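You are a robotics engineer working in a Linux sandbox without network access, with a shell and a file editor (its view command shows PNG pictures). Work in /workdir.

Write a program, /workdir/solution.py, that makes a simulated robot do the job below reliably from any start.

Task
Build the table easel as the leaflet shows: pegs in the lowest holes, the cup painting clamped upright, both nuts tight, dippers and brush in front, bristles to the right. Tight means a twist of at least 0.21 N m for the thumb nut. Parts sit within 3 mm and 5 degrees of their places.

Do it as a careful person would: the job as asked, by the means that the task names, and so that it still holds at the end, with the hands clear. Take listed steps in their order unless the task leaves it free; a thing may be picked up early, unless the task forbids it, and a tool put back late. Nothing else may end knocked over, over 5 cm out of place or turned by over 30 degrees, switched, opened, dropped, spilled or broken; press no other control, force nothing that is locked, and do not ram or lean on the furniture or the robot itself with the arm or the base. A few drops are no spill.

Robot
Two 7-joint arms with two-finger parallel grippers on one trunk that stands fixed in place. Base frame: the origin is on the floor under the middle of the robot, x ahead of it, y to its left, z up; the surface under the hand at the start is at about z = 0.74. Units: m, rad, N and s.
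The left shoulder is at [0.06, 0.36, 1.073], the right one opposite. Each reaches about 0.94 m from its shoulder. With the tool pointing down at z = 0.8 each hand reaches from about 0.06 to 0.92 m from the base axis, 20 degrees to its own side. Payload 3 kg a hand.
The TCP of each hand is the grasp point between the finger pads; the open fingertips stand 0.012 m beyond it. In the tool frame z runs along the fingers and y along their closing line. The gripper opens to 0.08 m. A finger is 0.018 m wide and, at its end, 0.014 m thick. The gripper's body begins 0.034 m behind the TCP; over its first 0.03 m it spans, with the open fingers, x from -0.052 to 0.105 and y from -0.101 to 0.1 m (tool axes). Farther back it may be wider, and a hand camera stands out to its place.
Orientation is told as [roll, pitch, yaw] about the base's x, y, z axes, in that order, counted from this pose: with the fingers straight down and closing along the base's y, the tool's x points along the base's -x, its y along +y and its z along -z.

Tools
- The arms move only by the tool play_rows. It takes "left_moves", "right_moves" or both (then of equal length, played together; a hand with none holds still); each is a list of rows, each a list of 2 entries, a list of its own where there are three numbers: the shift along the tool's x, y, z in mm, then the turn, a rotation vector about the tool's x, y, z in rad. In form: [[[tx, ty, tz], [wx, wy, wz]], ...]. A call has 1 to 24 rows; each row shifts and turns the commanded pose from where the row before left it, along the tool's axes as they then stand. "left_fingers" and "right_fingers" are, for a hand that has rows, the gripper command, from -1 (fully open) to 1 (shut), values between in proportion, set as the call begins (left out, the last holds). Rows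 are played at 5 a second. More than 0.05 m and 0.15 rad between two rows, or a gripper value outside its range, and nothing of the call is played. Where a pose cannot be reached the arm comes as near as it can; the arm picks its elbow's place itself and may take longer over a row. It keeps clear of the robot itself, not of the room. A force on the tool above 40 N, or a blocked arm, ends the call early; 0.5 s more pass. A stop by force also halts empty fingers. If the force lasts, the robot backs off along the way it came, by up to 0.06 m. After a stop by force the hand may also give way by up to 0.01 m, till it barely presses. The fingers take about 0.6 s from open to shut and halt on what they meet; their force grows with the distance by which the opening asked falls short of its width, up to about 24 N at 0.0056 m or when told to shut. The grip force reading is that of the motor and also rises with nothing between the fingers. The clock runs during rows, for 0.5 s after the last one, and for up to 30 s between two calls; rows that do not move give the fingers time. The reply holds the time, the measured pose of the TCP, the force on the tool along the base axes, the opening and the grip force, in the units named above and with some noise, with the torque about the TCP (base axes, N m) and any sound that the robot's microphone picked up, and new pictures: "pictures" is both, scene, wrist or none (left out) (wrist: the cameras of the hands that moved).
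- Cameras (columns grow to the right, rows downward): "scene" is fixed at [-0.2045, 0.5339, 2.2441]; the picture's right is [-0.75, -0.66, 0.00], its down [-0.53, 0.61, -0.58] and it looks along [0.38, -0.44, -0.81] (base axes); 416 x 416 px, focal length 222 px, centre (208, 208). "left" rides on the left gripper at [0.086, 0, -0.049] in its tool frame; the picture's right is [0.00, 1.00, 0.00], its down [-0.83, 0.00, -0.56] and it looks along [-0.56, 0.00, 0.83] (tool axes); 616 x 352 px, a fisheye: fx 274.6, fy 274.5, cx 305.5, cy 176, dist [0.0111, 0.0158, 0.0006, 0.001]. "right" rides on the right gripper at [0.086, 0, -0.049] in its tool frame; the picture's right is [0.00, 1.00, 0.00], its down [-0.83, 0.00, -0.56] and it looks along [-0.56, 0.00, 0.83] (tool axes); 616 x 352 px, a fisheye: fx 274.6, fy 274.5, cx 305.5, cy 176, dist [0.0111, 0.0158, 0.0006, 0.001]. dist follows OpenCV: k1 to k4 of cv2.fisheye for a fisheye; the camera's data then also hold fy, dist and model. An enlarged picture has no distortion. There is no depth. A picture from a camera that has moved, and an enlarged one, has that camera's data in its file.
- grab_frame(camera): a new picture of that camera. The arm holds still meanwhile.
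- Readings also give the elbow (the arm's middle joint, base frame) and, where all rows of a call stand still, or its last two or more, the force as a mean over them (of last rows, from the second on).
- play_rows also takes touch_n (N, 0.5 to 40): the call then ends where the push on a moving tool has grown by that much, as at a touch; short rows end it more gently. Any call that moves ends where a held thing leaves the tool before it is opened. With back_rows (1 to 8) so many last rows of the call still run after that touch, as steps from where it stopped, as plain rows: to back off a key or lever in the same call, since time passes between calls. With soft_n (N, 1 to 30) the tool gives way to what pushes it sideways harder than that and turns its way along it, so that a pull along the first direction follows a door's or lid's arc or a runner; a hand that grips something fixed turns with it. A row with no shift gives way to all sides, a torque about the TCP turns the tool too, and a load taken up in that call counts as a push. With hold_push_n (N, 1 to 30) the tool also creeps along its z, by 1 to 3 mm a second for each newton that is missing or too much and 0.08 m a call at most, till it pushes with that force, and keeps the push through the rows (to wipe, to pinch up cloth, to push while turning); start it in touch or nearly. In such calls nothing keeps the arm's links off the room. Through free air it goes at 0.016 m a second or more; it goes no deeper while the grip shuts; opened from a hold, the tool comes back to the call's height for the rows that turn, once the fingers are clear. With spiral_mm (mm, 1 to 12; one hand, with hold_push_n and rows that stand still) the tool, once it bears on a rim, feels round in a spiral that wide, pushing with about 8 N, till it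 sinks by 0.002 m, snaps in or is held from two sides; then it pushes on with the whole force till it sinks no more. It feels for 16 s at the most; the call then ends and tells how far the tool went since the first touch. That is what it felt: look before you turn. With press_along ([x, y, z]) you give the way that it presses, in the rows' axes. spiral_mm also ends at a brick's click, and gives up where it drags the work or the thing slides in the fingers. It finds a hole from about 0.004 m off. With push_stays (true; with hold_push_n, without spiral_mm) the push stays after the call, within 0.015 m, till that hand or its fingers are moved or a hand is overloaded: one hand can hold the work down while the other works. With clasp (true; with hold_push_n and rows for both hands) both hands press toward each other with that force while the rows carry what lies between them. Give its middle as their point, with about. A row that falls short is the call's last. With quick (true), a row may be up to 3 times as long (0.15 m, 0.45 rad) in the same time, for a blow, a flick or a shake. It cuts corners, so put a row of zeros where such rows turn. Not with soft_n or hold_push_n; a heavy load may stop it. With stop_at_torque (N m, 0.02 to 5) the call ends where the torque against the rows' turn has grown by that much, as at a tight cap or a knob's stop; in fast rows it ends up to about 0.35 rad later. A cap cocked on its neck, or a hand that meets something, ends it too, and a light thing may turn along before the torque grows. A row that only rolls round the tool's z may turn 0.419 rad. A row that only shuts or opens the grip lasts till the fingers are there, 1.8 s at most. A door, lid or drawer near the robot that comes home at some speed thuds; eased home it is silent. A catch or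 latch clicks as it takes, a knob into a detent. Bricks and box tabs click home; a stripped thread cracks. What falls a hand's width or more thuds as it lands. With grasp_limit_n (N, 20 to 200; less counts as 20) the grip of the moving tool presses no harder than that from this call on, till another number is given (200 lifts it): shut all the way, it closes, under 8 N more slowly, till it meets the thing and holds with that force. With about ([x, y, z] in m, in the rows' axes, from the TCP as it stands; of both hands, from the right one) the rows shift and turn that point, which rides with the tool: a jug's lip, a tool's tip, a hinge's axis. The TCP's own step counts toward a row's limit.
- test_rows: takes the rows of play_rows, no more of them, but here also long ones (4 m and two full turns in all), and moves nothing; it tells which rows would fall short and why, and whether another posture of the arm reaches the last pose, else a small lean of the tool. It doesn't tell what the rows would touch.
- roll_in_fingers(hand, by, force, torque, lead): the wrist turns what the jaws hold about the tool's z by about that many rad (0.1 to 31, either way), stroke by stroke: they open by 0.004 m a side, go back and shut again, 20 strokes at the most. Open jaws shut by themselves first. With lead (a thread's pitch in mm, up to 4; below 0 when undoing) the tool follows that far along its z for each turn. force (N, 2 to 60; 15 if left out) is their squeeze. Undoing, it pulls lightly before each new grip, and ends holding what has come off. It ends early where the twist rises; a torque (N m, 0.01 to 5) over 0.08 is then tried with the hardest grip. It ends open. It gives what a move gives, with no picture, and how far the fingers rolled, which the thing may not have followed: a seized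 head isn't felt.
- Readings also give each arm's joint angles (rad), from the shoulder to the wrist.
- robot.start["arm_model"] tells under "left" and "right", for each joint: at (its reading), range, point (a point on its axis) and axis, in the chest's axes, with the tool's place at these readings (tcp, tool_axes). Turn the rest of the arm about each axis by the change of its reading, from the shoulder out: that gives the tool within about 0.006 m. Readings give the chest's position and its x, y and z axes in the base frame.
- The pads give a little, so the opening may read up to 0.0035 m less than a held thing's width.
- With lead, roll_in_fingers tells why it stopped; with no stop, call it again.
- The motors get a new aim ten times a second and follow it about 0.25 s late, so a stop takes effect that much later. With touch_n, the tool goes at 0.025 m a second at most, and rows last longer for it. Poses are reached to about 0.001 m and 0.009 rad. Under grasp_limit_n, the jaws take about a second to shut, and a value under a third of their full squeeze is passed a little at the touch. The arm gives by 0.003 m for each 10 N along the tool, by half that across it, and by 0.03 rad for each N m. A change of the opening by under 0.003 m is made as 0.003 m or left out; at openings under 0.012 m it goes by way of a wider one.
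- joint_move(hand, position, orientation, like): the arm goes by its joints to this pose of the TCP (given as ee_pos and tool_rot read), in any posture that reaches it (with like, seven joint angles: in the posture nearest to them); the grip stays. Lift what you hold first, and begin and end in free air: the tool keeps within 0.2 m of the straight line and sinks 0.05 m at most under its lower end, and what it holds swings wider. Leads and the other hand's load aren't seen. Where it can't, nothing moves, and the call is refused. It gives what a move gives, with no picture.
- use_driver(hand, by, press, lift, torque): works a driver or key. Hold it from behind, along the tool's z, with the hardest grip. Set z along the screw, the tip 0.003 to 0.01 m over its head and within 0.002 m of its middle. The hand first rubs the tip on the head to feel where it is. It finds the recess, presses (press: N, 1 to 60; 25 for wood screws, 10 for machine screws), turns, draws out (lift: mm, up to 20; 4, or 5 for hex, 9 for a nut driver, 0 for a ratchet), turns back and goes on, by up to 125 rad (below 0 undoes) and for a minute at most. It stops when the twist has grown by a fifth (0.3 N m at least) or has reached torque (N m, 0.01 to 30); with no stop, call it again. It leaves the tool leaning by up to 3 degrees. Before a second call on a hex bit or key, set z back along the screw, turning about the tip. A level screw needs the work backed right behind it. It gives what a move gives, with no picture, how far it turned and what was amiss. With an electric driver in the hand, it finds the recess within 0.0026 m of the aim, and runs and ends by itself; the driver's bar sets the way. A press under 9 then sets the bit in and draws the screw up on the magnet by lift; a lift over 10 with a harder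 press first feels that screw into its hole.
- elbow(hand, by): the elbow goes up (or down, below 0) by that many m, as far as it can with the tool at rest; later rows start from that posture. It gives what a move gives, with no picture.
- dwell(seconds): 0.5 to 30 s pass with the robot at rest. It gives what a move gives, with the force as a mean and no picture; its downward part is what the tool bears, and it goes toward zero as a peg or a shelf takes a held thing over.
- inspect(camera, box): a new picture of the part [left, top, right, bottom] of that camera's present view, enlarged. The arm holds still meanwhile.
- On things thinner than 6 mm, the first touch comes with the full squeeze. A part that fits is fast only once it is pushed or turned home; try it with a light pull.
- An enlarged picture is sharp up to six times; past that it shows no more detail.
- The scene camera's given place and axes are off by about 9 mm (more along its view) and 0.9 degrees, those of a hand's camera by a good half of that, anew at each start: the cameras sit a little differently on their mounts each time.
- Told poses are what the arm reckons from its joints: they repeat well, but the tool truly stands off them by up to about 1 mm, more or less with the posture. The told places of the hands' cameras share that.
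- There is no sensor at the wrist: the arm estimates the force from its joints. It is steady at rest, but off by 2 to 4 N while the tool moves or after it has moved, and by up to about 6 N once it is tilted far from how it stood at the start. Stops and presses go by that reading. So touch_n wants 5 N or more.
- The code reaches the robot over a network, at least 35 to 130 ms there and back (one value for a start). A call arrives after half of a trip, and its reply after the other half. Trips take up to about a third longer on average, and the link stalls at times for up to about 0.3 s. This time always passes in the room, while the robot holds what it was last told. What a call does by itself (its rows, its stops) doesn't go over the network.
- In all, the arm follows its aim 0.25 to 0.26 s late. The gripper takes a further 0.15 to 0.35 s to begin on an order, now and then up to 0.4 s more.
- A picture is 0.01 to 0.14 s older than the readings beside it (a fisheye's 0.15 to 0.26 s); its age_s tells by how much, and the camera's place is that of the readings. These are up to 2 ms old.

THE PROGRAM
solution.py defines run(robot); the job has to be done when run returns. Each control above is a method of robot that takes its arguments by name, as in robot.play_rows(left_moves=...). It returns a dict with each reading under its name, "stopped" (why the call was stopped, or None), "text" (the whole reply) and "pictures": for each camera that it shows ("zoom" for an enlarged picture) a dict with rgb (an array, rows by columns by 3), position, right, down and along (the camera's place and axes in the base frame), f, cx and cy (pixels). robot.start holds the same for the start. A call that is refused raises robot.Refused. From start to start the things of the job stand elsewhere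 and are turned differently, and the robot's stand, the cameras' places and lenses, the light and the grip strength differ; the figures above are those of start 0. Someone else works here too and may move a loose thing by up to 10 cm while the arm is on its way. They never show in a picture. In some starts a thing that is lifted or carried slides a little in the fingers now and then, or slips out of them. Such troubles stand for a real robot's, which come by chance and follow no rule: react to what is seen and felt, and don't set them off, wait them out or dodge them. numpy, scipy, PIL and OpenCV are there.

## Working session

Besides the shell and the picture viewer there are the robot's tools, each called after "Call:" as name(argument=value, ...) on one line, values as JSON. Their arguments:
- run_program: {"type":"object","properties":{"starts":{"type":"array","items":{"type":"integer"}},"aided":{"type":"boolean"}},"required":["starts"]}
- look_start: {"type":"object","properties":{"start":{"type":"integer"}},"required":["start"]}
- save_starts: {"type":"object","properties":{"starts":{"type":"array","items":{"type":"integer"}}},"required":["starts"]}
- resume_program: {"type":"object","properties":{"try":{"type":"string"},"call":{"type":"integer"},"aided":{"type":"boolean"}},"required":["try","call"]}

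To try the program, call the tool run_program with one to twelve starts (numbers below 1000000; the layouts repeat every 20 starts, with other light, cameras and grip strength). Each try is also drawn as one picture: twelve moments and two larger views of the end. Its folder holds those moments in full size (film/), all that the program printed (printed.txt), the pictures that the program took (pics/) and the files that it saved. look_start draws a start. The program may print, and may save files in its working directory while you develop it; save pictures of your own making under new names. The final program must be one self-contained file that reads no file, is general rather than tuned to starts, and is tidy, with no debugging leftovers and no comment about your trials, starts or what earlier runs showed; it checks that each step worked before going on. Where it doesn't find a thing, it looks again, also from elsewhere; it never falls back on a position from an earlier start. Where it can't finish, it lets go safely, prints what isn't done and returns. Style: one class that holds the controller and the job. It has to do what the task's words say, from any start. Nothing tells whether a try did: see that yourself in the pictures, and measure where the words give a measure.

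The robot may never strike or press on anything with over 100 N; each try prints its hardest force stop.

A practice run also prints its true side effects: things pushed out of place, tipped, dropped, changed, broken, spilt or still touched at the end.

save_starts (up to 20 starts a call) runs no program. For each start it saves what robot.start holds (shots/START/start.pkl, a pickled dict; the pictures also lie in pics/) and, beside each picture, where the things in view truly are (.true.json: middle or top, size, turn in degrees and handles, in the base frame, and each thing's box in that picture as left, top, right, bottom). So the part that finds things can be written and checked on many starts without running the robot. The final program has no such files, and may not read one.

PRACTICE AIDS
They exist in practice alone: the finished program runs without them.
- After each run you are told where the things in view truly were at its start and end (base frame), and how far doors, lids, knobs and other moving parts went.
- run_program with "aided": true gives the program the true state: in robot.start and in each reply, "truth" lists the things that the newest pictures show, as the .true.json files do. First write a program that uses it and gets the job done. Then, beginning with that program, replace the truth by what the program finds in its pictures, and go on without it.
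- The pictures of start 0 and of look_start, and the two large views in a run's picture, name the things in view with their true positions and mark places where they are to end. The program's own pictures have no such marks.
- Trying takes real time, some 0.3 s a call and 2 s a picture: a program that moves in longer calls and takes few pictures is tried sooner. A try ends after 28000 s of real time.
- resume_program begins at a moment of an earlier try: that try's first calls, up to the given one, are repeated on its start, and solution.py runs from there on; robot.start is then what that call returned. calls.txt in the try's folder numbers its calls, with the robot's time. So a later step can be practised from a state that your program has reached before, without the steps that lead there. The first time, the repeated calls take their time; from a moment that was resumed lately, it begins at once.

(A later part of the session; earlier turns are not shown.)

```bash
cd /workdir; cat src/60_plan.py src/62_handle.py
```

```text
    # ------------------------------------------------------------ choosing a grip

    def effort(self, hand, runs, opening, fixed):
        """The cost of each run of tool poses: infinite where it is out of reach or has no room."""
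        arm, length = self.arms[hand], runs.shape[1]
        worst = strain(arm, runs.reshape(-1, 4, 4)).reshape(-1, length).max(1)
        cost, reached = np.full(len(runs), np.inf), worst <= 1
        if reached.any():
            tools = runs[reached].reshape(-1, 4, 4)
            room = np.minimum(clearance(arm_solids(arm, tools), fixed, 14),
                              5 * clearance(solids(tools, finger_blocks(opening)), fixed, 3)).reshape(-1, length).min(1)
            cost[reached] = np.where(room > 2, 6 * worst[reached] ** 2 + (14 - room) ** 2 / 12, np.inf)
        return cost + np.abs(twist(arm, runs[:, 0]) + arm.middle) / 200

    def taking(self, hand, name, grip, fixed):
        """The cost of taking a part with a grip, the tool's pose for it, and the like turn of the part that it holds."""
        sort = self.parts[name].kind
        askew = np.array([shift(z=grip.depth) @ spin(X, lean) @ shift(z=-grip.depth) for lean in sort.leans])
        tools = ((self.place(name) @ sort.alike @ grip.pose)[:, None] @ askew).reshape(-1, 4, 4)
        runs = np.stack([tools, tools @ shift(z=-25), tools @ shift(z=-HOVER), moved(tools, self.way_out(name))], 1)
        cost = self.effort(hand, runs, grip.opening, fixed) + np.tile(np.abs(sort.leans) / 2, len(sort.alike))
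        for missed in self.missed:
            cost += 10 * (np.linalg.norm((tools - missed)[:, :3, 3], axis=1) < 8)
        return cost.min(), tools[np.argmin(cost)], sort.alike[np.argmin(cost) // len(askew)]

    def giving(self, hand, name, grip, target, fixed):
        """The cost of setting a part at a target with a grip, and which of its like turns is best for that."""
        alike, goal = self.parts[name].kind.alike, self.seat(target) @ target.short
        tools, away = goal @ alike @ grip.pose, goal[:3, :3] @ (target.entry + 25 * unit(target.entry))
        runs = np.stack([moved(tools, share * away) for share in (0, 0.25, 0.5, 1)], 1)
        cost = self.effort(hand, runs, grip.opening, fixed)
        return cost.min(), alike[np.argmin(cost)]

    def way_out(self, name):
        """The shift that frees a part from its seat or its holder, or lifts it."""
        part, place = self.parts[name], self.place(name)
        if part.base in self.parts:
            return place[:3, :3] @ (part.short[:3, 3] + part.entry + 10 * unit(part.entry))
        if part.holder is not None and np.linalg.norm((place - self.tray @ part.holder)[:3, 3]) < 8:
            return place[:3, :3] @ part.kind.draw
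        return 30 * Z

    def plan(self, name, target, without=()):
        """The best hand and grip to take a part from where it is to a target, or None."""
        fixed = {hand: self.surroundings(hand, [name, *without]) for hand in HANDS}
        best = Record(cost=np.inf)
        for hand, grip in itertools.product(HANDS, sorted(self.parts[name].kind.grips, key=lambda grip: grip.cost)):
            if grip.cost < best.cost:
                cost, tool, like = self.taking(hand, name, grip, fixed[hand])
                if grip.cost + cost < best.cost:
                    more, turn = self.giving(hand, name, grip, target, fixed[hand])
                    if grip.cost + cost + more < best.cost:
                        best = Record(cost=grip.cost + cost + more, name=name, target=target, hand=hand, grip=grip,
                                      tool=tool, like=like, turn=turn, attempts=0)
        return best if best.cost < np.inf else None

    def seat(self, target):
        """Where a part belongs, from where the parts that are to carry it now are."""
        if len(target.on) < 2:
            return self.base_pose(target.on[0] if target.on else None) @ target.seat
        feet, tops = (np.array([carry(self.place(post), height * Z) for post in target.on]) for height in (0, 215))
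        up = unit(tops.mean(0) - feet.mean(0))
        return frames([feet.mean(0)], [unit(np.cross(tops[1] - tops[0], up))], [up])[0] @ target.seat

    @contextlib.contextmanager
    def supposing(self):
        """Places that are set within it are forgotten afterwards."""
        kept = [(part, part.pose, part.base) for part in self.parts.values()]
        yield
        for part, pose, base in kept:
            part.pose, part.base = pose, base

    def movable_after(self, name):
        """The parts of later steps that can be set aside."""
        names = list(self.parts)
        return [other for other in names[names.index(name) + 1:] if self.parts[other].holder is None]

    def rehearse(self):
        """The cost of the rest of the job."""
        total = 0.0
        with self.supposing():
            for name, part in self.parts.items():
                if part.stage != 'done':
                    plan = self.plan(name, part)
                    if not plan:
                        total, plan = total + 25, self.plan(name, part, self.movable_after(name))
                    total += plan.cost if plan else 25 if part.holder is None else 200
                    self.set_place(name, self.seat(part), None)
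        return total

    def room_at(self, name, places):
        """How far a part would be from the holders and the other parts at each of the places on the mat."""
        others = [*self.bodies([name])[:-1], (self.tray, TRAY.blocks[1:])]
        return clearance(solids(np.array(places), self.parts[name].kind.model.blocks),
                         np.vstack([solids(*body)[0] for body in others]), 25)

    def choose_site(self):
        """Chooses the free place on the mat where the arms can build the easel most easily."""
        sites = [self.tray @ shift(-215, y) @ spin(Z, yaw) for y in range(270, 390, 20) for yaw in (0, 15, 30)]
        costs = []
        for site, gap in zip(sites, self.room_at('foot', sites)):
            self.parts['foot'].seat = site
            costs.append(self.rehearse() + (25 - gap) / 3 if gap > 5 else np.inf)
        if min(costs) == np.inf:
            raise RuntimeError('there is no room to build the easel')
        self.parts['foot'].seat = sites[np.argmin(costs)]

    def free_spots(self, name):
        """Targets on the mat or beside it where a part can be laid down the way it lies now, the nearest first."""
        sort, foot, spots = self.parts[name].kind, self.parts['foot'], []
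        rest = rest_of(sort, self.place(name))
        for ground, yaw in itertools.product(GROUNDS, range(0, 360 // likes_of(sort, rest), 30)):
            points = carry(spin(Z, yaw) @ rest, corners(sort.model.bounds))
            low, high = ground[0] - points.min(0), ground[1] - points.max(0)
            spots += [self.tray @ shift(x, y, ground[0, 2]) @ spin(Z, yaw) @ rest
                      for x in np.arange(low[0], high[0], 30) for y in np.arange(low[1], high[1], 30)]
        with self.supposing():
            if foot.stage != 'done':
                self.set_place('foot', foot.seat, None)
            room = self.room_at(name, spots)
        spots = [spot for spot, gap in zip(spots, np.minimum(room, self.room_at(name, spots))) if gap > 20]
        spots.sort(key=lambda spot: np.linalg.norm((spot - self.place(name))[:3, 3]))
        return [target((), spot, 10 * spot[2, :3], slack=15) for spot in spots[::len(spots) // 200 + 1]]

    def in_the_way(self, name, possible):
        """The fewest parts of later steps without which something is possible; none if that would not help."""
        needed = set(self.movable_after(name))
        if not possible(needed):
            return set()
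        for other in sorted(needed):
            if possible(needed - {other}):
                needed.remove(other)
        return needed

    def set_aside(self, name, possible, without):
        """The best plan to lay a part on a free spot so that something becomes possible, or None."""
        plans = []
        for spot in self.free_spots(name):
            with self.supposing():
                self.set_place(name, spot.seat, None)
                helps = len(plans) < 8 and possible(without)
            plan = helps and self.plan(name, spot)
            if plan:
                with self.supposing():
                    self.set_place(name, spot.seat, None)
                    plans.append((plan.cost + self.rehearse(), plan))
        return min(plans, key=lambda item: item[0])[1] if plans else None

    def detour(self, name):
        """A plan to lay the part, or one that is in its way, elsewhere so that it can be put in its seat afterwards."""
        part = self.parts[name]

        def brought(without):
            return self.plan(name, part, without)

        def taken(without):
            fixed = {hand: self.surroundings(hand, [name, *without]) for hand in HANDS}
            return any(self.taking(hand, name, grip, fixed[hand])[0] < np.inf for hand in HANDS for grip in part.kind.grips)

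        for possible in (brought, taken):
            in_the_way = self.in_the_way(name, possible)
            for other in sorted(in_the_way):
                plan = self.set_aside(other, possible, in_the_way - {other})
                if plan:
                    return plan
        plan = taken(()) and self.set_aside(name, brought, ())
        if not plan:
            part.lost = True
            raise RuntimeError(f'no hand can bring the {name} to its seat')
        return plan

    # ------------------------------------------------------------ taking and setting down

    def take(self, plan):
        name, hand, grip = plan.name, plan.hand, plan.grip
        part, way_out = self.parts[name], self.way_out(name)
        self.set_place(name, self.place(name) @ plan.like, part.base)
        on_part = inverse(self.place(name)) @ plan.tool
        self.travel(hand, plan.tool @ shift(z=-HOVER))
        resting = spread((2.5, 2.5, 0.7), (1, 1, 1.5), frame(turn=self.place(name)[:3, :3].T))
        part.lost = True
        if not self.observe([name], resting, self.snap(hand, self.extent(name, 12)))[0]:
            raise RuntimeError(f'the {name} is not where it was')
        tool = self.place(name) @ on_part
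        for opening in (grip.opening, grip.width + 4):
            self.move(hand, [tool @ shift(z=-30)], 15, **self.fingers(hand, opening))
            self.play(hand, [(tool @ shift(z=grip.sink), 4)] * 2, touch_n=7)
            if (inverse(tool) @ self.tool(hand))[2, 3] > -2.5:
                break
        else:
            self.missed.append(tool)
            self.move(hand, [tool @ shift(z=-HOVER)], 15)
            raise RuntimeError(f'the fingers met something beside the {name}')
        self.set_fingers(hand, 0)
        if not -4.5 < self.opening(hand) - grip.width < 7:
            self.set_fingers(hand, grip.opening)
            self.move(hand, [tool @ shift(z=-HOVER)], 15)
            raise RuntimeError(f'the {name} is not between the fingers')
        off = as_six(inverse(self.tool(hand)) @ self.place(name) @ grip.pose)
        place = self.place(name)
        part.taken_from = part if part.base else target((), place, place[:3, :3].T @ way_out, slack=12)
        self.arms[hand].held, part.plan, part.stage, part.lost = name, plan, 'held', False
        part.base, part.pose = hand, nudge(off * (1, 0, 1, 0, 1, 0)) @ inverse(grip.pose)
        self.move(hand, [moved(tool, way_out)], 4)

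    def check_grip(self, hand):
        """Raises if the part that a hand should hold is gone."""
        name = self.arms[hand].held
        if self.opening(hand) < 0.6 * self.parts[name].plan.grip.width - 1:
            self.let_go(name, self.place(name), None, 'loose')
            self.parts[name].lost = True
            self.arms[hand].aim = self.told(hand)
            raise RuntimeError(f'the {name} slipped out of the fingers')

    def let_go(self, name, place, base, stage):
        part = self.parts[name]
        self.arms[part.plan.hand].held, part.stage = None, stage
        self.set_place(name, place, base)

    def gap_doubt(self, names, doubt, points):
        """The doubt (3 x 3) about where points of the first part are, counted from the nearest of the others."""
        places, total = [self.place(name) for name in names], 0
        for point in points:
            link = np.zeros((3, len(names), 6))
            others = sorted(range(1, len(names)), key=lambda i: np.linalg.norm(places[i][:3, 3] - point))
            for i, sign in zip([0, *others], (1, -1)):
                link[:, i] = sign * adjoint(moved(places[i], -point))[:3]
            total = total + link.reshape(3, -1) @ doubt @ link.reshape(3, -1).T
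        return total / len(points)

    def sight(self, plan, goal):
        """Looks at a held part and at what is to carry it in the same pictures, till it is sure how they lie."""
        name, on = plan.name, plan.target.on
        part, names = self.parts[name], [name, *on]
        doubt = block_diag(spread((2, 0.7, 2), (0.2, 2, 0.4), inverse(part.pose)) * plan.attempts ** 2,
                           *(spread((1.5, 1.5, 0.5), (0.1, 0.1, 0.5) if other == 'foot' else (0.6, 0.6, 0.15)) for other in on))
        joints, way = carry(self.place(name), part.kind.joints), unit(goal[:3, :3] @ part.entry)
        points, views, seen = np.vstack([joints, carry(goal, part.kind.joints)]), [], set()
        if self.sees(plan.hand, points):
            seen, doubt = self.observe(names, doubt, self.snap(plan.hand, around(points, 30)))
        for _ in range(4):
            gap = self.gap_doubt(names, doubt, joints)
            if len(seen) == len(names) and np.trace(gap) - 0.8 * way @ gap @ way < (0.5 + 0.15 * len(views)) ** 2:
                return
            views.append(self.look(points, (170, 240, 320, 400), (15, 30, 45, 60), names, 45, gap, views))
            more, doubt = self.observe(names, doubt, views[-1])
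            seen |= more
        if len(seen) < len(names):
            self.parts['foot'].lost = not seen.issuperset(on)
            raise RuntimeError(f'the {min(set(names) - seen)} is not where it should be')

    def goal(self, plan, height=0.0):
        """Where a held part is to be when it is so far before the place where it is let go."""
        return self.seat(plan.target) @ plan.target.short @ frame(height * unit(plan.target.entry)) @ plan.turn

    def way_to(self, plan, height):
        return carry(self.goal(plan, height) - self.place(plan.name), self.parts[plan.name].kind.joints.mean(0))

    def height(self, plan):
        way = self.way_to(plan, 0)
        return way @ (way - self.way_to(plan, 1))

    def line_up(self, plan):
        """Brings a held part to just before what is to carry it."""
        part, hand, length = self.parts[plan.name], plan.hand, np.linalg.norm(plan.target.entry)
        self.travel(hand, self.goal(plan, length + 25) @ inverse(part.pose))
        self.move(hand, [self.goal(plan, length + 10) @ inverse(part.pose)], 5)
        if plan.target.on:
            self.sight(plan, self.goal(plan, length))
        self.move(hand, [self.goal(plan, length + 8) @ inverse(part.pose)], 3)

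    def enter(self, plan):
        """Feels the way in; where the part meets a rim, it tries again a little to the side. Tells whether it got in."""
        name, hand, target = plan.name, plan.hand, plan.target
        length, held = np.linalg.norm(target.entry), self.parts[name].pose
        inside = max(length - 5, 0) if target.press else 0
        across = self.goal(plan)[:3, :3] @ np.array([np.roll(unit(target.entry), k) for k in (1, 2)]).T
        for aside in PECKS:
            self.set_place(name, moved(self.tool(hand) @ held, across @ aside), hand)
            self.slide(hand, [(self.way_to(plan, length + 4), 2)] * 2)
            if not self.slide(hand, [(self.way_to(plan, inside), 1)], touch_n=6) or self.height(plan) < target.slack:
                return True
        self.parts[name].pose = held
        return False

    def put(self, plan):
        name, hand, target = plan.name, plan.hand, plan.target
        length, way_to = np.linalg.norm(target.entry), functools.partial(self.way_to, plan)
        plan.attempts += 1
        self.line_up(plan)
        free = self.force(hand)
        if self.enter(plan) and target.press:
            near = min(self.height(plan), 3)
            self.slide(hand, [(way_to(near), 4.5), (way_to(-2 - 0.5 * target.press), 1)], touch_n=target.press)
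        left = self.height(plan)
        if left > target.slack:
            self.slide(hand, [(way_to(length + 10), 4)])
            raise RuntimeError(f'the {name} stopped {left:.0f} mm short')
        self.ease(hand, unit(way_to(1) - way_to(0)), free)
        clear = way_to(length + 25)
        stage = 'set' if target is self.parts[name] else 'loose'
        if target.on:
            self.let_go(name, self.place(name) @ inverse(plan.turn), 'foot', stage)
        else:
            self.let_go(name, target.seat, None, stage)
        self.set_fingers(hand, plan.grip.opening)
        self.slide(hand, [(clear, 10)])
        self.arms[hand].aim = self.told(hand)

    def put_back(self, plan):
        """Sets a held part down where it was taken."""
        plan.target, plan.turn = self.parts[plan.name].taken_from, np.eye(4)
        self.put(plan)

    def ease(self, hand, back, free):
        """Backs off till the force on the tool is about what it was in free air."""
        for _ in range(3):
            push = (self.force(hand) - free) @ back
            if push < 4:
                return
            self.slide(hand, [(0.3 * push * back, 2)] * 2)

    def push(self, name, spot, pitches):
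        """Pushes a part along the x axis of spot with the tips of the shut fingers, till they are at that spot."""
        tools = np.array([spot @ spin(Z, yaw) @ spin(Y, -pitch) @ DOWN @ shift(7.5, 0, -10.5)
                          for yaw in (0, 10, -10) for pitch in pitches])
        runs = np.stack([moved(tools, -back * spot[:3, 0]) for back in (0, 20)], 1)
        costs = {hand: self.effort(hand, runs, 0, self.surroundings(hand, [name])) + np.arange(len(tools)) / 3
                 + np.linalg.norm((self.tool(hand) - spot)[:3, 3]) / 60 for hand in HANDS}
        hand = min(HANDS, key=lambda hand: costs[hand].min())
        if costs[hand].min() == np.inf:
            raise RuntimeError(f'there is no room to push the {name}')
        end, before = runs[np.argmin(costs[hand])]
        self.travel(hand, before @ shift(z=-45))
        self.set_fingers(hand, 0)
        self.move(hand, [before], 10)
        self.slide(hand, [((end - self.tool(hand))[:3, 3], 1.5)] * 2, touch_n=12)
        self.move(hand, [before, before @ shift(z=-45)], 10)

    def review(self, name, doubt):
        """Looks at a part that has been let go, and at what carries it."""
        part, names, views = self.parts[name], [name, *self.parts[name].on], []
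        edges = part.kind.model.edges
        points = carry(self.place(name), edges[::len(edges) // 30, 0])
        doubt = block_diag(doubt, *[spread(1, (0.4, 0.8, 0.2))] * len(part.on))
        for _ in range(3):
            views.append(self.look(points, (260, 340), (15, 30, 45), [name], 35, self.gap_doubt(names, doubt, points), views))
            if name in self.observe(names, doubt, views[-1])[0]:
                return
        part.lost = self.parts['foot'].lost = True
        raise RuntimeError(f'the {name} is not where it was put')

    def offset(self, name):
        """How far a part is from its seat."""
        part = self.parts[name]
        return np.linalg.norm(carry(self.place(name) - self.seat(part), part.kind.joints.mean(0)))
```

```bash
cd /workdir; cp solution.py dev/sol_053.py; rm -rf dev/src_053; cp -r src dev/src_053
```

```text
(no output)
```

Call:
run_program(starts=[201,203,205,212,214,215,216,219,209,200,207,218])

```text
start 201: the program ran to its end; ended at 1357 s after 588 calls; force stops 0; side effects: none; picture: runs/053_start201/film.png
truly, at the start (base frame, m): easel foot middle [0.748, -0.046, 0.771], turned 25.0 degrees; easel upright middle [0.91, 0.336, 0.877], turned -95.0 degrees; ledge peg middle [0.788, -0.215, 0.768], turned -95.0 degrees; thick washer middle [0.776, -0.345, 0.763], turned -95.0 degrees; small steel dipper middle [0.692, -0.337, 0.767], turned -95.0 degrees; easel upright middle [0.901, 0.237, 0.877], turned -95.0 degrees; ledge peg middle [0.783, -0.275, 0.768], turned -95.0 degrees; thick washer middle [0.771, -0.404, 0.763], turned -95.0 degrees; small steel dipper middle [0.686, -0.397, 0.767], turned -95.0 degrees; dark easel ledge middle [0.639, 0.301, 0.763], turned 94.0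 degrees; small cup painting middle [0.863, -0.322, 0.817], turned -95.0 degrees; easel clamp bar middle [0.754, 0.33, 0.761], turned 75.0 degrees; easel head rail middle [0.837, 0.277, 0.758], turned -95.0 degrees; black study brush middle [0.615, -0.291, 0.768], turned -95.0 degrees; thumb nut middle [0.703, -0.208, 0.76], turned -95.0 degrees; thumb nut middle [0.697, -0.268, 0.76], turned -95.0 degrees
truly, at the end (base frame, m): easel foot middle [0.687, 0.025, 0.771], turned -98.0 degrees; easel upright middle [0.735, 0.119, 0.878], turned -99.0 degrees; ledge peg middle [0.699, -0.078, 0.801], turned -99.0 degrees; thick washer middle [0.704, -0.079, 0.984], turned -23.0 degrees; small steel dipper middle [0.664, 0.069, 0.773], turned -74.0 degrees; easel upright middle [0.706, -0.079, 0.878], turned -99.0 degrees; ledge peg middle [0.728, 0.12, 0.8], turned -104.0 degrees; thick washer middle [0.734, 0.119, 0.984], turned -52.0 degrees; small steel dipper middle [0.651, -0.01, 0.773], turned -58.0 degrees; dark easel ledge middle [0.71, 0.021, 0.818], turned -99.0 degrees; small cup painting middle [0.703, 0.024, 0.876], turned -99.0 degrees; easel clamp bar middle [0.712, 0.021, 0.943], turned -98.0 degrees; easel head rail middle [0.719, 0.02, 0.977], turned -99.0 degrees; black study brush middle [0.62, 0.033, 0.79], turned -98.0 degrees; thumb nut middle [0.734, 0.119, 0.994], turned -128.0 degrees; thumb nut middle [0.705, -0.079, 0.994], turned -96.0 degrees
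Trying again: the left peg is not where it was put.
The easel is built.

start 203: the program ran to its end; ended at 1450 s after 540 calls; force stops 0; side effects: none; picture: runs/053_start203/film.png
truly, at the start (base frame, m): easel foot middle [0.693, -0.003, 0.771], turned 88.0 degrees; easel upright middle [0.888, 0.367, 0.877], turned -91.0 degrees; ledge peg middle [0.808, -0.192, 0.768], turned -91.0 degrees; thick washer middle [0.806, -0.322, 0.763], turned -91.0 degrees; small steel dipper middle [0.721, -0.321, 0.767], turned -91.0 degrees; easel upright middle [0.887, 0.267, 0.877], turned -91.0 degrees; ledge peg middle [0.808, -0.252, 0.768], turned -91.0 degrees; thick washer middle [0.806, -0.382, 0.763], turned -91.0 degrees; small steel dipper middle [0.721, -0.381, 0.767], turned -91.0 degrees; dark easel ledge middle [0.599, 0.353, 0.76], turned -87.0 degrees; small cup painting middle [0.892, -0.293, 0.817], turned -91.0 degrees; easel clamp bar middle [0.745, 0.331, 0.761], turned 85.0 degrees; easel head rail middle [0.821, 0.303, 0.758], turned -91.0 degrees; black study brush middle [0.642, -0.28, 0.768], turned -91.0 degrees; thumb nut middle [0.706, -0.18, 0.76], turned 99.0 degrees; thumb nut middle [0.708, -0.258, 0.76], turned -137.0 degrees
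truly, at the end (base frame, m): easel foot middle [0.682, 0.021, 0.771], turned -61.0 degrees; easel upright middle [0.662, 0.125, 0.878], turned 119.0 degrees; ledge peg middle [0.755, -0.052, 0.801], turned -59.0 degrees; thick washer middle [0.76, -0.05, 0.984], turned -84.0 degrees; small steel dipper middle [0.722, -0.321, 0.767], turned -91.0 degrees; easel upright middle [0.761, -0.049, 0.878], turned -60.0 degrees; ledge peg middle [0.656, 0.121, 0.8], turned -58.0 degrees; thick washer middle [0.662, 0.125, 0.984], turned -45.0 degrees; small steel dipper middle [0.704, -0.27, 0.77], turned 29.0 degrees; dark easel ledge middle [0.702, 0.033, 0.818], turned -61.0 degrees; small cup painting middle [0.696, 0.03, 0.876], turned -61.0 degrees; easel clamp bar middle [0.704, 0.033, 0.943], turned -61.0 degrees; easel head rail middle [0.711, 0.038, 0.977], turned -61.0 degrees; black study brush middle [0.642, -0.28, 0.768], turned -91.0 degrees; thumb nut middle [0.76, -0.049, 0.994], turned 104.0 degrees; thumb nut middle [0.661, 0.124, 0.994], turned -99.0 degrees
Trying again: the right dipper slipped out of the fingers.
Trying again: no hand can bring the right dipper to its seat.
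Trying again: no hand can bring the right dipper to its seat.
Trying again: no hand can bring the right dipper to its seat.
Trying again: no hand can bring the right dipper to its seat.
Trying again: no hand can bring the right dipper to its seat.
Trying again: no hand can bring the right dipper to its seat.
Giving up: no hand can bring the right dipper to its seat. Not done: the right dipper, the left dipper, the brush, the check of the painting.

start 205: the program ran to its end; ended at 1355 s after 593 calls; force stops 0; side effects: none; picture: runs/053_start205/film.png
truly, at the start (base frame, m): easel foot middle [0.683, 0.085, 0.771], turned 94.0 degrees; easel upright middle [0.849, 0.479, 0.877], turned -88.0 degrees; ledge peg middle [0.798, -0.083, 0.768], turned -88.0 degrees; thick washer middle [0.802, -0.213, 0.763], turned -88.0 degrees; small steel dipper middle [0.719, -0.199, 0.767], turned 2.0 degrees; easel upright middle [0.853, 0.379, 0.877], turned -88.0 degrees; ledge peg middle [0.8, -0.143, 0.768], turned -88.0 degrees; thick washer middle [0.805, -0.273, 0.763], turned -88.0 degrees; small steel dipper middle [0.72, -0.277, 0.767], turned -88.0 degrees; dark easel ledge middle [0.621, 0.45, 0.763], turned 98.0 degrees; small cup painting middle [0.886, -0.18, 0.817], turned -88.0 degrees; easel clamp bar middle [0.713, 0.409, 0.761], turned -88.0 degrees; easel head rail middle [0.793, 0.498, 0.758], turned -77.0 degrees; black study brush middle [0.636, -0.18, 0.768], turned -88.0 degrees; thumb nut middle [0.712, -0.087, 0.76], turned -88.0 degrees; thumb nut middle [0.715, -0.147, 0.76], turned -88.0 degrees
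truly, at the end (base frame, m): easel foot middle [0.659, 0.103, 0.771], turned -59.0 degrees; easel upright middle [0.637, 0.207, 0.877], turned 121.0 degrees; ledge peg middle [0.734, 0.032, 0.801], turned -58.0 degrees; thick washer middle [0.74, 0.034, 0.984], turned -104.0 degrees; small steel dipper middle [0.613, 0.122, 0.773], turned -32.0 degrees; easel upright middle [0.74, 0.035, 0.877], turned -59.0 degrees; ledge peg middle [0.63, 0.203, 0.8], turned -59.0 degrees; thick washer middle [0.637, 0.206, 0.984], turned -114.0 degrees; small steel dipper middle [0.654, 0.054, 0.773], turned -42.0 degrees; dark easel ledge middle [0.679, 0.116, 0.818], turned -59.0 degrees; small cup painting middle [0.673, 0.112, 0.876], turned -59.0 degrees; easel clamp bar middle [0.681, 0.116, 0.943], turned -59.0 degrees; easel head rail middle [0.689, 0.121, 0.977], turned -59.0 degrees; black study brush middle [0.601, 0.068, 0.79], turned -59.0 degrees; thumb nut middle [0.74, 0.035, 0.994], turned -101.0 degrees; thumb nut middle [0.636, 0.207, 0.994], turned -9.0 degrees
Trying again: the left dipper slipped out of the fingers.
Trying again: the left dipper stopped 8 mm short.
The easel is built.

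start 212: the program ran to its end; ended at 1249 s after 540 calls; force stops 0; side effects: none; picture: runs/053_start212/film.png
truly, at the start (base frame, m): easel foot middle [0.731, 0.076, 0.771], turned 144.0 degrees; easel upright middle [0.904, 0.444, 0.877], turned -93.0 degrees; ledge peg middle [0.796, -0.11, 0.768], turned -93.0 degrees; thick washer middle [0.788, -0.24, 0.763], turned -93.0 degrees; small steel dipper middle [0.703, -0.235, 0.767], turned -93.0 degrees; easel upright middle [0.898, 0.345, 0.877], turned -93.0 degrees; ledge peg middle [0.793, -0.17, 0.768], turned -93.0 degrees; thick washer middle [0.785, -0.3, 0.763], turned -93.0 degrees; small steel dipper middle [0.7, -0.295, 0.767], turned -93.0 degrees; dark easel ledge middle [0.632, 0.413, 0.763], turned 106.0 degrees; small cup painting middle [0.875, -0.215, 0.817], turned -93.0 degrees; easel clamp bar middle [0.762, 0.388, 0.761], turned -93.0 degrees; easel head rail middle [0.833, 0.383, 0.758], turned -93.0 degrees; black study brush middle [0.626, -0.19, 0.768], turned -93.0 degrees; thumb nut middle [0.731, -0.11, 0.76], turned 31.0 degrees; thumb nut middle [0.708, -0.165, 0.76], turned -93.0 degrees
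truly, at the end (base frame, m): easel foot middle [0.681, 0.089, 0.771], turned -63.0 degrees; easel upright middle [0.667, 0.194, 0.878], turned 117.0 degrees; thick washer middle [0.759, 0.017, 0.984], turned -47.0 degrees; small steel dipper middle [0.636, 0.111, 0.773], turned -51.0 degrees; easel upright middle [0.758, 0.017, 0.878], turned -63.0 degrees; thick washer middle [0.668, 0.195, 0.984], turned -84.0 degrees; small steel dipper middle [0.672, 0.04, 0.773], turned -36.0 degrees; dark easel ledge middle [0.703, 0.101, 0.818], turned -63.0 degrees; small cup painting middle [0.698, 0.099, 0.876], turned -63.0 degrees; easel clamp bar middle [0.706, 0.102, 0.944], turned -63.0 degrees; easel head rail middle [0.714, 0.106, 0.977], turned 117.0 degrees; black study brush middle [0.621, 0.057, 0.79], turned -63.0 degrees; thumb nut middle [0.668, 0.194, 0.994], turned -51.0 degrees; thumb nut middle [0.759, 0.018, 0.994], turned -88.0 degrees
The easel is built.

start 214: the program ran to its end; ended at 1243 s after 551 calls; force stops 0; side effects: none; picture: runs/053_start214/film.png
truly, at the start (base frame, m): easel foot middle [0.727, 0.057, 0.771], turned 13.0 degrees; easel upright middle [0.861, 0.471, 0.877], turned -87.0 degrees; ledge peg middle [0.815, -0.092, 0.768], turned -87.0 degrees; thick washer middle [0.821, -0.222, 0.763], turned -87.0 degrees; small steel dipper middle [0.736, -0.227, 0.767], turned -87.0 degrees; easel upright middle [0.866, 0.371, 0.877], turned -87.0 degrees; ledge peg middle [0.818, -0.152, 0.768], turned -87.0 degrees; thick washer middle [0.824, -0.282, 0.763], turned -87.0 degrees; small steel dipper middle [0.739, -0.287, 0.767], turned -87.0 degrees; dark easel ledge middle [0.617, 0.373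, 0.763], turned 80.0 degrees; small cup painting middle [0.904, -0.188, 0.817], turned -87.0 degrees; easel clamp bar middle [0.726, 0.399, 0.761], turned -87.0 degrees; easel head rail middle [0.808, 0.295, 0.758], turned -87.0 degrees; black study brush middle [0.654, -0.191, 0.768], turned -87.0 degrees; thumb nut middle [0.729, -0.097, 0.76], turned -87.0 degrees; thumb nut middle [0.722, -0.158, 0.76], turned -88.0 degrees
truly, at the end (base frame, m): easel foot middle [0.678, 0.094, 0.771], turned -59.0 degrees; easel upright middle [0.656, 0.198, 0.877], turned 121.0 degrees; ledge peg middle [0.754, 0.024, 0.801], turned -59.0 degrees; thick washer middle [0.76, 0.027, 0.984], turned -61.0 degrees; small steel dipper middle [0.632, 0.112, 0.773], turned -67.0 degrees; easel upright middle [0.76, 0.027, 0.877], turned -59.0 degrees; ledge peg middle [0.649, 0.193, 0.801], turned -58.0 degrees; thick washer middle [0.656, 0.198, 0.984], turned -74.0 degrees; small steel dipper middle [0.673, 0.044, 0.773], turned -55.0 degrees; dark easel ledge middle [0.699, 0.107, 0.818], turned -59.0 degrees; small cup painting middle [0.695, 0.105, 0.876], turned -59.0 degrees; easel clamp bar middle [0.701, 0.108, 0.944], turned -59.0 degrees; easel head rail middle [0.708, 0.112, 0.977], turned -59.0 degrees; black study brush middle [0.62, 0.059, 0.79], turned -59.0 degrees; thumb nut middle [0.76, 0.027, 0.994], turned -87.0 degrees; thumb nut middle [0.656, 0.198, 0.994], turned -40.0 degrees
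Trying again: the left upright stopped 24 mm short.
The easel is built.

start 215: the program ran to its end; ended at 1168 s after 524 calls; force stops 0; side effects: none; picture: runs/053_start215/film.png
truly, at the start (base frame, m): easel foot middle [0.76, 0.067, 0.771], turned -37.0 degrees; easel upright middle [0.893, 0.399, 0.877], turned -93.0 degrees; ledge peg middle [0.79, -0.156, 0.768], turned -93.0 degrees; thick washer middle [0.783, -0.286, 0.763], turned -93.0 degrees; small steel dipper middle [0.698, -0.282, 0.767], turned -93.0 degrees; easel upright middle [0.888, 0.3, 0.877], turned -93.0 degrees; ledge peg middle [0.787, -0.216, 0.768], turned -93.0 degrees; thick washer middle [0.78, -0.346, 0.763], turned -93.0 degrees; small steel dipper middle [0.695, -0.341, 0.767], turned -93.0 degrees; dark easel ledge middle [0.664, 0.346, 0.763], turned -93.0 degrees; small cup painting middle [0.869, -0.26, 0.817], turned -93.0 degrees; easel clamp bar middle [0.751, 0.342, 0.761], turned -93.0 degrees; easel head rail middle [0.823, 0.338, 0.758], turned -93.0 degrees; black study brush middle [0.62, -0.238, 0.768], turned -93.0 degrees; thumb nut middle [0.705, -0.152, 0.76], turned -93.0 degrees; thumb nut middle [0.702, -0.212, 0.76], turned -93.0 degrees
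truly, at the end (base frame, m): easel foot middle [0.672, 0.042, 0.771], turned -62.0 degrees; easel upright middle [0.655, 0.146, 0.878], turned 118.0 degrees; ledge peg middle [0.742, -0.034, 0.801], turned -61.0 degrees; thick washer middle [0.747, -0.032, 0.984], turned 41.0 degrees; small steel dipper middle [0.627, 0.064, 0.773], turned -35.0 degrees; easel upright middle [0.748, -0.031, 0.878], turned -62.0 degrees; thick washer middle [0.655, 0.146, 0.984], turned 13.0 degrees; small steel dipper middle [0.664, -0.007, 0.773], turned -35.0 degrees; dark easel ledge middle [0.692, 0.053, 0.818], turned -62.0 degrees; small cup painting middle [0.686, 0.049, 0.876], turned -62.0 degrees; easel clamp bar middle [0.694, 0.053, 0.943], turned -62.0 degrees; easel head rail middle [0.701, 0.058, 0.977], turned 117.0 degrees; black study brush middle [0.613, 0.01, 0.79], turned -62.0 degrees; thumb nut middle [0.654, 0.146, 0.994], turned -73.0 degrees; thumb nut middle [0.747, -0.032, 0.994], turned -88.0 degrees
The easel is built.

start 216: the program ran to its end; ended at 1300 s after 543 calls; force stops 0; side effects: none; picture: runs/053_start216/film.png
truly, at the start (base frame, m): easel foot middle [0.696, -0.136, 0.771], turned -24.0 degrees; easel upright middle [0.894, 0.259, 0.877], turned -95.0 degrees; ledge peg middle [0.773, -0.293, 0.768], turned -95.0 degrees; thick washer middle [0.761, -0.422, 0.763], turned -95.0 degrees; small steel dipper middle [0.677, -0.415, 0.767], turned -95.0 degrees; easel upright middle [0.886, 0.159, 0.877], turned -95.0 degrees; ledge peg middle [0.768, -0.352, 0.768], turned -95.0 degrees; thick washer middle [0.756, -0.482, 0.763], turned -95.0 degrees; small steel dipper middle [0.672, -0.475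, 0.767], turned -95.0 degrees; dark easel ledge middle [0.615, 0.301, 0.761], turned 87.0 degrees; small cup painting middle [0.849, -0.399, 0.817], turned -95.0 degrees; easel clamp bar middle [0.75, 0.273, 0.761], turned 81.0 degrees; easel head rail middle [0.822, 0.2, 0.758], turned -95.0 degrees; black study brush middle [0.6, -0.368, 0.768], turned -95.0 degrees; thumb nut middle [0.688, -0.285, 0.76], turned -95.0 degrees; thumb nut middle [0.683, -0.345, 0.76], turned -95.0 degrees
truly, at the end (base frame, m): easel foot middle [0.667, -0.012, 0.771], turned -97.0 degrees; easel upright middle [0.713, 0.083, 0.877], turned -97.0 degrees; ledge peg middle [0.682, -0.114, 0.801], turned -97.0 degrees; thick washer middle [0.688, -0.115, 0.984], turned -67.0 degrees; small steel dipper middle [0.642, 0.033, 0.773], turned -57.0 degrees; easel upright middle [0.689, -0.115, 0.877], turned -97.0 degrees; ledge peg middle [0.705, 0.084, 0.8], turned -97.0 degrees; thick washer middle [0.713, 0.084, 0.984], turned -51.0 degrees; small steel dipper middle [0.633, -0.048, 0.773], turned -132.0 degrees; dark easel ledge middle [0.69, -0.014, 0.818], turned -97.0 degrees; small cup painting middle [0.684, -0.013, 0.876], turned -97.0 degrees; easel clamp bar middle [0.692, -0.015, 0.943], turned -97.0 degrees; easel head rail middle [0.7, -0.015, 0.977], turned -97.0 degrees; black study brush middle [0.6, -0.005, 0.79], turned -97.0 degrees; thumb nut middle [0.688, -0.115, 0.994], turned -84.0 degrees; thumb nut middle [0.712, 0.083, 0.994], turned -67.0 degrees
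Trying again: the ledge is not where it was.
Trying again: the left washer seems to sit 6 mm off.
The easel is built.

start 219: the program ran to its end; ended at 1176 s after 529 calls; force stops 0; side effects: none; picture: runs/053_start219/film.png
truly, at the start (base frame, m): easel foot middle [0.741, 0.001, 0.771], turned -13.0 degrees; easel upright middle [0.903, 0.387, 0.877], turned -93.0 degrees; ledge peg middle [0.798, -0.168, 0.768], turned -93.0 degrees; thick washer middle [0.79, -0.298, 0.763], turned -93.0 degrees; small steel dipper middle [0.705, -0.293, 0.767], turned -93.0 degrees; easel upright middle [0.898, 0.287, 0.877], turned -93.0 degrees; ledge peg middle [0.794, -0.228, 0.768], turned -93.0 degrees; thick washer middle [0.787, -0.358, 0.763], turned -93.0 degrees; small steel dipper middle [0.702, -0.353, 0.767], turned -93.0 degrees; dark easel ledge middle [0.618, 0.29, 0.762], turned -70.0 degrees; small cup painting middle [0.876, -0.273, 0.817], turned -93.0 degrees; easel clamp bar middle [0.763, 0.291, 0.761], turned -90.0 degrees; easel head rail middle [0.833, 0.326, 0.758], turned -93.0 degrees; black study brush middle [0.627, -0.249, 0.768], turned -93.0 degrees; thumb nut middle [0.712, -0.164, 0.76], turned -93.0 degrees; thumb nut middle [0.709, -0.223, 0.76], turned -93.0 degrees
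truly, at the end (base frame, m): easel foot middle [0.679, 0.031, 0.771], turned -63.0 degrees; easel upright middle [0.665, 0.136, 0.877], turned 117.0 degrees; ledge peg middle [0.749, -0.046, 0.801], turned -63.0 degrees; thick washer middle [0.755, -0.043, 0.984], turned -49.0 degrees; small steel dipper middle [0.634, 0.053, 0.773], turned -95.0 degrees; easel upright middle [0.755, -0.043, 0.877], turned -63.0 degrees; ledge peg middle [0.658, 0.132, 0.8], turned -63.0 degrees; thick washer middle [0.666, 0.136, 0.984], turned -34.0 degrees; small steel dipper middle [0.671, -0.018, 0.773], turned -37.0 degrees; dark easel ledge middle [0.701, 0.042, 0.818], turned -63.0 degrees; small cup painting middle [0.696, 0.039, 0.876], turned -63.0 degrees; easel clamp bar middle [0.702, 0.043, 0.944], turned -63.0 degrees; easel head rail middle [0.71, 0.046, 0.977], turned 116.0 degrees; black study brush middle [0.62, -0.001, 0.79], turned -63.0 degrees; thumb nut middle [0.755, -0.043, 0.994], turned -88.0 degrees; thumb nut middle [0.665, 0.136, 0.994], turned -72.0 degrees
The easel is built.

start 209: the program ran to its end; ended at 1169 s after 513 calls; force stops 0; side effects: none; picture: runs/053_start209/film.png
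truly, at the start (base frame, m): easel foot middle [0.699, 0.11, 0.771], turned 0.0 degrees; easel upright middle [0.868, 0.475, 0.877], turned -90.0 degrees; ledge peg middle [0.794, -0.085, 0.768], turned -90.0 degrees; thick washer middle [0.794, -0.215, 0.763], turned -90.0 degrees; small steel dipper middle [0.709, -0.215, 0.767], turned -90.0 degrees; easel upright middle [0.868, 0.375, 0.877], turned -90.0 degrees; ledge peg middle [0.794, -0.145, 0.768], turned -90.0 degrees; thick washer middle [0.794, -0.275, 0.763], turned -90.0 degrees; small steel dipper middle [0.709, -0.275, 0.767], turned -90.0 degrees; dark easel ledge middle [0.627, 0.386, 0.763], turned 80.0 degrees; small cup painting middle [0.879, -0.185, 0.817], turned -90.0 degrees; easel clamp bar middle [0.73, 0.41, 0.761], turned -90.0 degrees; easel head rail middle [0.801, 0.41, 0.758], turned -90.0 degrees; black study brush middle [0.629, -0.176, 0.768], turned -90.0 degrees; thumb nut middle [0.709, -0.085, 0.76], turned -90.0 degrees; thumb nut middle [0.728, -0.164, 0.76], turned -14.0 degrees
truly, at the end (base frame, m): easel foot middle [0.663, 0.104, 0.771], turned -59.0 degrees; easel upright middle [0.641, 0.207, 0.877], turned 121.0 degrees; ledge peg middle [0.738, 0.033, 0.801], turned -59.0 degrees; thick washer middle [0.743, 0.036, 0.984], turned -90.0 degrees; small steel dipper middle [0.658, 0.054, 0.773], turned -74.0 degrees; easel upright middle [0.744, 0.036, 0.877], turned -59.0 degrees; ledge peg middle [0.634, 0.203, 0.8], turned -59.0 degrees; thick washer middle [0.64, 0.207, 0.984], turned -71.0 degrees; small steel dipper middle [0.617, 0.123, 0.773], turned -71.0 degrees; dark easel ledge middle [0.683, 0.116, 0.818], turned -59.0 degrees; small cup painting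 middle [0.678, 0.113, 0.876], turned -59.0 degrees; easel clamp bar middle [0.685, 0.117, 0.944], turned -59.0 degrees; easel head rail middle [0.692, 0.122, 0.977], turned -59.0 degrees; black study brush middle [0.606, 0.069, 0.79], turned -59.0 degrees; thumb nut middle [0.641, 0.207, 0.994], turned -133.0 degrees; thumb nut middle [0.744, 0.036, 0.994], turned -39.0 degrees
Trying again: the left dipper is not where it was.
The easel is built.

start 200: the program ran to its end; ended at 464 s after 163 calls; force stops 0; side effects: none; picture: runs/053_start200/film.png
truly, at the start (base frame, m): easel foot middle [0.7, 0.123, 0.771], turned -139.0 degrees; easel upright middle [0.878, 0.466, 0.877], turned -90.0 degrees; ledge peg middle [0.802, -0.094, 0.768], turned -90.0 degrees; thick washer middle [0.801, -0.224, 0.763], turned -90.0 degrees; small steel dipper middle [0.714, -0.233, 0.767], turned -11.0 degrees; easel upright middle [0.878, 0.366, 0.877], turned -90.0 degrees; ledge peg middle [0.802, -0.154, 0.768], turned -90.0 degrees; thick washer middle [0.801, -0.284, 0.763], turned -90.0 degrees; small steel dipper middle [0.716, -0.284, 0.767], turned -90.0 degrees; dark easel ledge middle [0.623, 0.485, 0.763], turned -106.0 degrees; small cup painting middle [0.886, -0.195, 0.817], turned -90.0 degrees; easel clamp bar middle [0.739, 0.401, 0.761], turned -90.0 degrees; easel head rail middle [0.811, 0.401, 0.758], turned -90.0 degrees; black study brush middle [0.636, -0.184, 0.768], turned -90.0 degrees; thumb nut middle [0.717, -0.094, 0.76], turned -90.0 degrees; thumb nut middle [0.716, -0.154, 0.76], turned -90.0 degrees
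truly, at the end (base frame, m): easel foot middle [0.655, 0.095, 0.771], turned -57.0 degrees; easel upright middle [0.844, 0.476, 0.877], turned -88.0 degrees; ledge peg middle [0.792, -0.086, 0.768], turned -88.0 degrees; thick washer middle [0.796, -0.216, 0.763], turned -88.0 degrees; small steel dipper middle [0.71, -0.229, 0.767], turned -9.0 degrees; easel upright middle [0.626, 0.308, 0.772], turned 2.0 degrees; ledge peg middle [0.794, -0.146, 0.768], turned -88.0 degrees; thick washer middle [0.799, -0.276, 0.763], turned -88.0 degrees; small steel dipper middle [0.714, -0.28, 0.767], turned -88.0 degrees; dark easel ledge middle [0.59, 0.485, 0.763], turned -103.0 degrees; small cup painting middle [0.88, -0.183, 0.817], turned -88.0 degrees; easel clamp bar middle [0.709, 0.406, 0.761], turned -88.0 degrees; easel head rail middle [0.78, 0.408, 0.758], turned -88.0 degrees; black study brush middle [0.63, -0.183, 0.768], turned -88.0 degrees; thumb nut middle [0.706, -0.09, 0.76], turned -88.0 degrees; thumb nut middle [0.709, -0.15, 0.76], turned -88.0 degrees
Trying again: the right upright slipped out of the fingers.
Trying again: no hand can bring the right upright to its seat.
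Trying again: no hand can bring the right upright to its seat.
Trying again: no hand can bring the right upright to its seat.
Trying again: no hand can bring the right upright to its seat.
Trying again: no hand can bring the right upright to its seat.
Trying again: no hand can bring the right upright to its seat.
Giving up: the left hand did not get there (it fell short). Not done: the right upright, the left upright, the right peg, the left peg, the ledge, the painting, the clamp, the rail, the right washer, the left washer, the right nut, the check of the left washer, the left nut, the tightening of the right nut, the tightening of the left nut, the right dipper, the left dipper, the brush, the check of the painting.

start 207: the program ran to its end; ended at 1223 s after 555 calls; force stops 0; side effects: none; picture: runs/053_start207/film.png
truly, at the start (base frame, m): easel foot middle [0.764, -0.029, 0.771], turned -88.0 degrees; easel upright middle [0.885, 0.37, 0.877], turned -90.0 degrees; ledge peg middle [0.811, -0.19, 0.768], turned -90.0 degrees; thick washer middle [0.81, -0.32, 0.763], turned -90.0 degrees; small steel dipper middle [0.725, -0.32, 0.767], turned -90.0 degrees; easel upright middle [0.885, 0.27, 0.877], turned -90.0 degrees; ledge peg middle [0.81, -0.25, 0.768], turned -90.0 degrees; thick washer middle [0.81, -0.38, 0.763], turned -90.0 degrees; small steel dipper middle [0.725, -0.38, 0.767], turned -90.0 degrees; dark easel ledge middle [0.615, 0.395, 0.763], turned 57.0 degrees; small cup painting middle [0.895, -0.29, 0.817], turned -90.0 degrees; easel clamp bar middle [0.747, 0.305, 0.761], turned -90.0 degrees; easel head rail middle [0.823, 0.453, 0.757], turned -79.0 degrees; black study brush middle [0.645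, -0.28, 0.768], turned -90.0 degrees; thumb nut middle [0.725, -0.19, 0.76], turned -90.0 degrees; thumb nut middle [0.705, -0.267, 0.76], turned 149.0 degrees
truly, at the end (base frame, m): easel foot middle [0.683, 0.021, 0.771], turned -60.0 degrees; easel upright middle [0.663, 0.125, 0.877], turned 120.0 degrees; ledge peg middle [0.758, -0.051, 0.801], turned -59.0 degrees; thick washer middle [0.763, -0.048, 0.984], turned -90.0 degrees; small steel dipper middle [0.637, 0.04, 0.773], turned -59.0 degrees; easel upright middle [0.764, -0.048, 0.877], turned -60.0 degrees; ledge peg middle [0.656, 0.121, 0.8], turned -59.0 degrees; thick washer middle [0.662, 0.125, 0.984], turned -55.0 degrees; small steel dipper middle [0.677, -0.028, 0.773], turned -60.0 degrees; dark easel ledge middle [0.704, 0.034, 0.818], turned -60.0 degrees; small cup painting middle [0.7, 0.031, 0.876], turned -60.0 degrees; easel clamp bar middle [0.706, 0.035, 0.944], turned -60.0 degrees; easel head rail middle [0.713, 0.038, 0.977], turned -60.0 degrees; black study brush middle [0.626, -0.013, 0.79], turned -60.0 degrees; thumb nut middle [0.764, -0.048, 0.994], turned -83.0 degrees; thumb nut middle [0.663, 0.125, 0.994], turned -145.0 degrees
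Trying again: the painting stopped 14 mm short.
Trying again: the painting stopped 13 mm short.
The easel is built.

start 218: the program ran to its end; ended at 1202 s after 513 calls; force stops 0; side effects: none; picture: runs/053_start218/film.png
truly, at the start (base frame, m): easel foot middle [0.673, 0.016, 0.771], turned 23.0 degrees; easel upright middle [0.866, 0.398, 0.877], turned -93.0 degrees; ledge peg middle [0.765, -0.158, 0.768], turned -93.0 degrees; thick washer middle [0.758, -0.288, 0.763], turned -93.0 degrees; small steel dipper middle [0.673, -0.284, 0.767], turned -93.0 degrees; easel upright middle [0.861, 0.298, 0.877], turned -93.0 degrees; ledge peg middle [0.762, -0.218, 0.768], turned -93.0 degrees; thick washer middle [0.755, -0.348, 0.763], turned -93.0 degrees; small steel dipper middle [0.671, -0.344, 0.767], turned -93.0 degrees; dark easel ledge middle [0.596, 0.382, 0.763], turned -114.0 degrees; small cup painting middle [0.845, -0.262, 0.817], turned -93.0 degrees; easel clamp bar middle [0.725, 0.339, 0.761], turned -93.0 degrees; easel head rail middle [0.796, 0.336, 0.758], turned -93.0 degrees; black study brush middle [0.595, -0.24, 0.768], turned -93.0 degrees; thumb nut middle [0.662, -0.155, 0.76], turned 8.0 degrees; thumb nut middle [0.677, -0.214, 0.76], turned -93.0 degrees
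truly, at the end (base frame, m): easel foot middle [0.644, 0.038, 0.771], turned -63.0 degrees; easel upright middle [0.629, 0.143, 0.877], turned 117.0 degrees; ledge peg middle [0.714, -0.039, 0.801], turned -62.0 degrees; thick washer middle [0.719, -0.036, 0.984], turned 13.0 degrees; small steel dipper middle [0.599, 0.061, 0.773], turned -112.0 degrees; easel upright middle [0.72, -0.035, 0.877], turned -63.0 degrees; ledge peg middle [0.622, 0.139, 0.8], turned -63.0 degrees; thick washer middle [0.628, 0.142, 0.984], turned -87.0 degrees; small steel dipper middle [0.635, -0.011, 0.773], turned -111.0 degrees; dark easel ledge middle [0.665, 0.049, 0.818], turned -63.0 degrees; small cup painting middle [0.658, 0.046, 0.876], turned -63.0 degrees; easel clamp bar middle [0.666, 0.05, 0.943], turned -63.0 degrees; easel head rail middle [0.673, 0.053, 0.977], turned -63.0 degrees; black study brush middle [0.585, 0.008, 0.79], turned -63.0 degrees; thumb nut middle [0.719, -0.036, 0.994], turned 10.0 degrees; thumb nut middle [0.629, 0.142, 0.994], turned -78.0 degrees
The easel is built.
```

```bash
cd /workdir; cmp solution.py dev/sol_053.py && echo same; ls runs/053_start203 runs/053_start203/film; ls runs/053_start203/pics | tail -20; tail -40 runs/053_start203/calls.txt | cut -c1-200
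```

```text
same
runs/053_start203:
calls.txt
film
film.png
pics
printed.txt
solution.py

runs/053_start203/film:
00_0s.png
01_40s.png
02_107s.png
03_155s.png
04_221s.png
05_306s.png
06_423s.png
07_585s.png
08_895s.png
09_1097s.png
10_1295s.png
11_1450s.png
568_zoom.json
568_zoom.png
570_zoom.json
570_zoom.png
572_zoom.json
572_zoom.png
575_zoom.json
575_zoom.png
577_zoom.json
577_zoom.png
580_zoom.json
580_zoom.png
583_zoom.json
583_zoom.png
585_zoom.json
585_zoom.png
587_zoom.json
587_zoom.png
592_zoom.json
592_zoom.png
501 1305.8 s joint_move
502 1307.3 s play_rows
503 1307.5 s inspect
504 1314.4 s joint_move
505 1315.9 s play_rows
506 1316.0 s inspect
507 1321.0 s joint_move
508 1321.1 s inspect
509 1326.5 s joint_move
510 1326.7 s inspect
511 1328.7 s joint_move
512 1328.9 s inspect
513 1346.4 s joint_move
514 1346.5 s inspect
515 1357.2 s joint_move
516 1357.4 s inspect
517 1362.8 s joint_move
518 1362.9 s inspect
519 1365.0 s joint_move
520 1365.1 s inspect
521 1383.2 s joint_move
522 1383.3 s inspect
523 1392.3 s play_rows
524 1393.9 s joint_move
525 1394.0 s inspect
526 1401.1 s joint_move
527 1403.3 s play_rows
528 1403.4 s inspect
529 1415.3 s joint_move
530 1415.4 s inspect
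531 1417.1 s joint_move
532 1417.2 s inspect
533 1421.7 s joint_move
534 1426.5 s joint_move
535 1428.8 s play_rows
536 1430.0 s play_rows
537 1430.1 s inspect
538 1446.6 s play_rows
539 1449.0 s joint_move
540 1449.8 s joint_move
```

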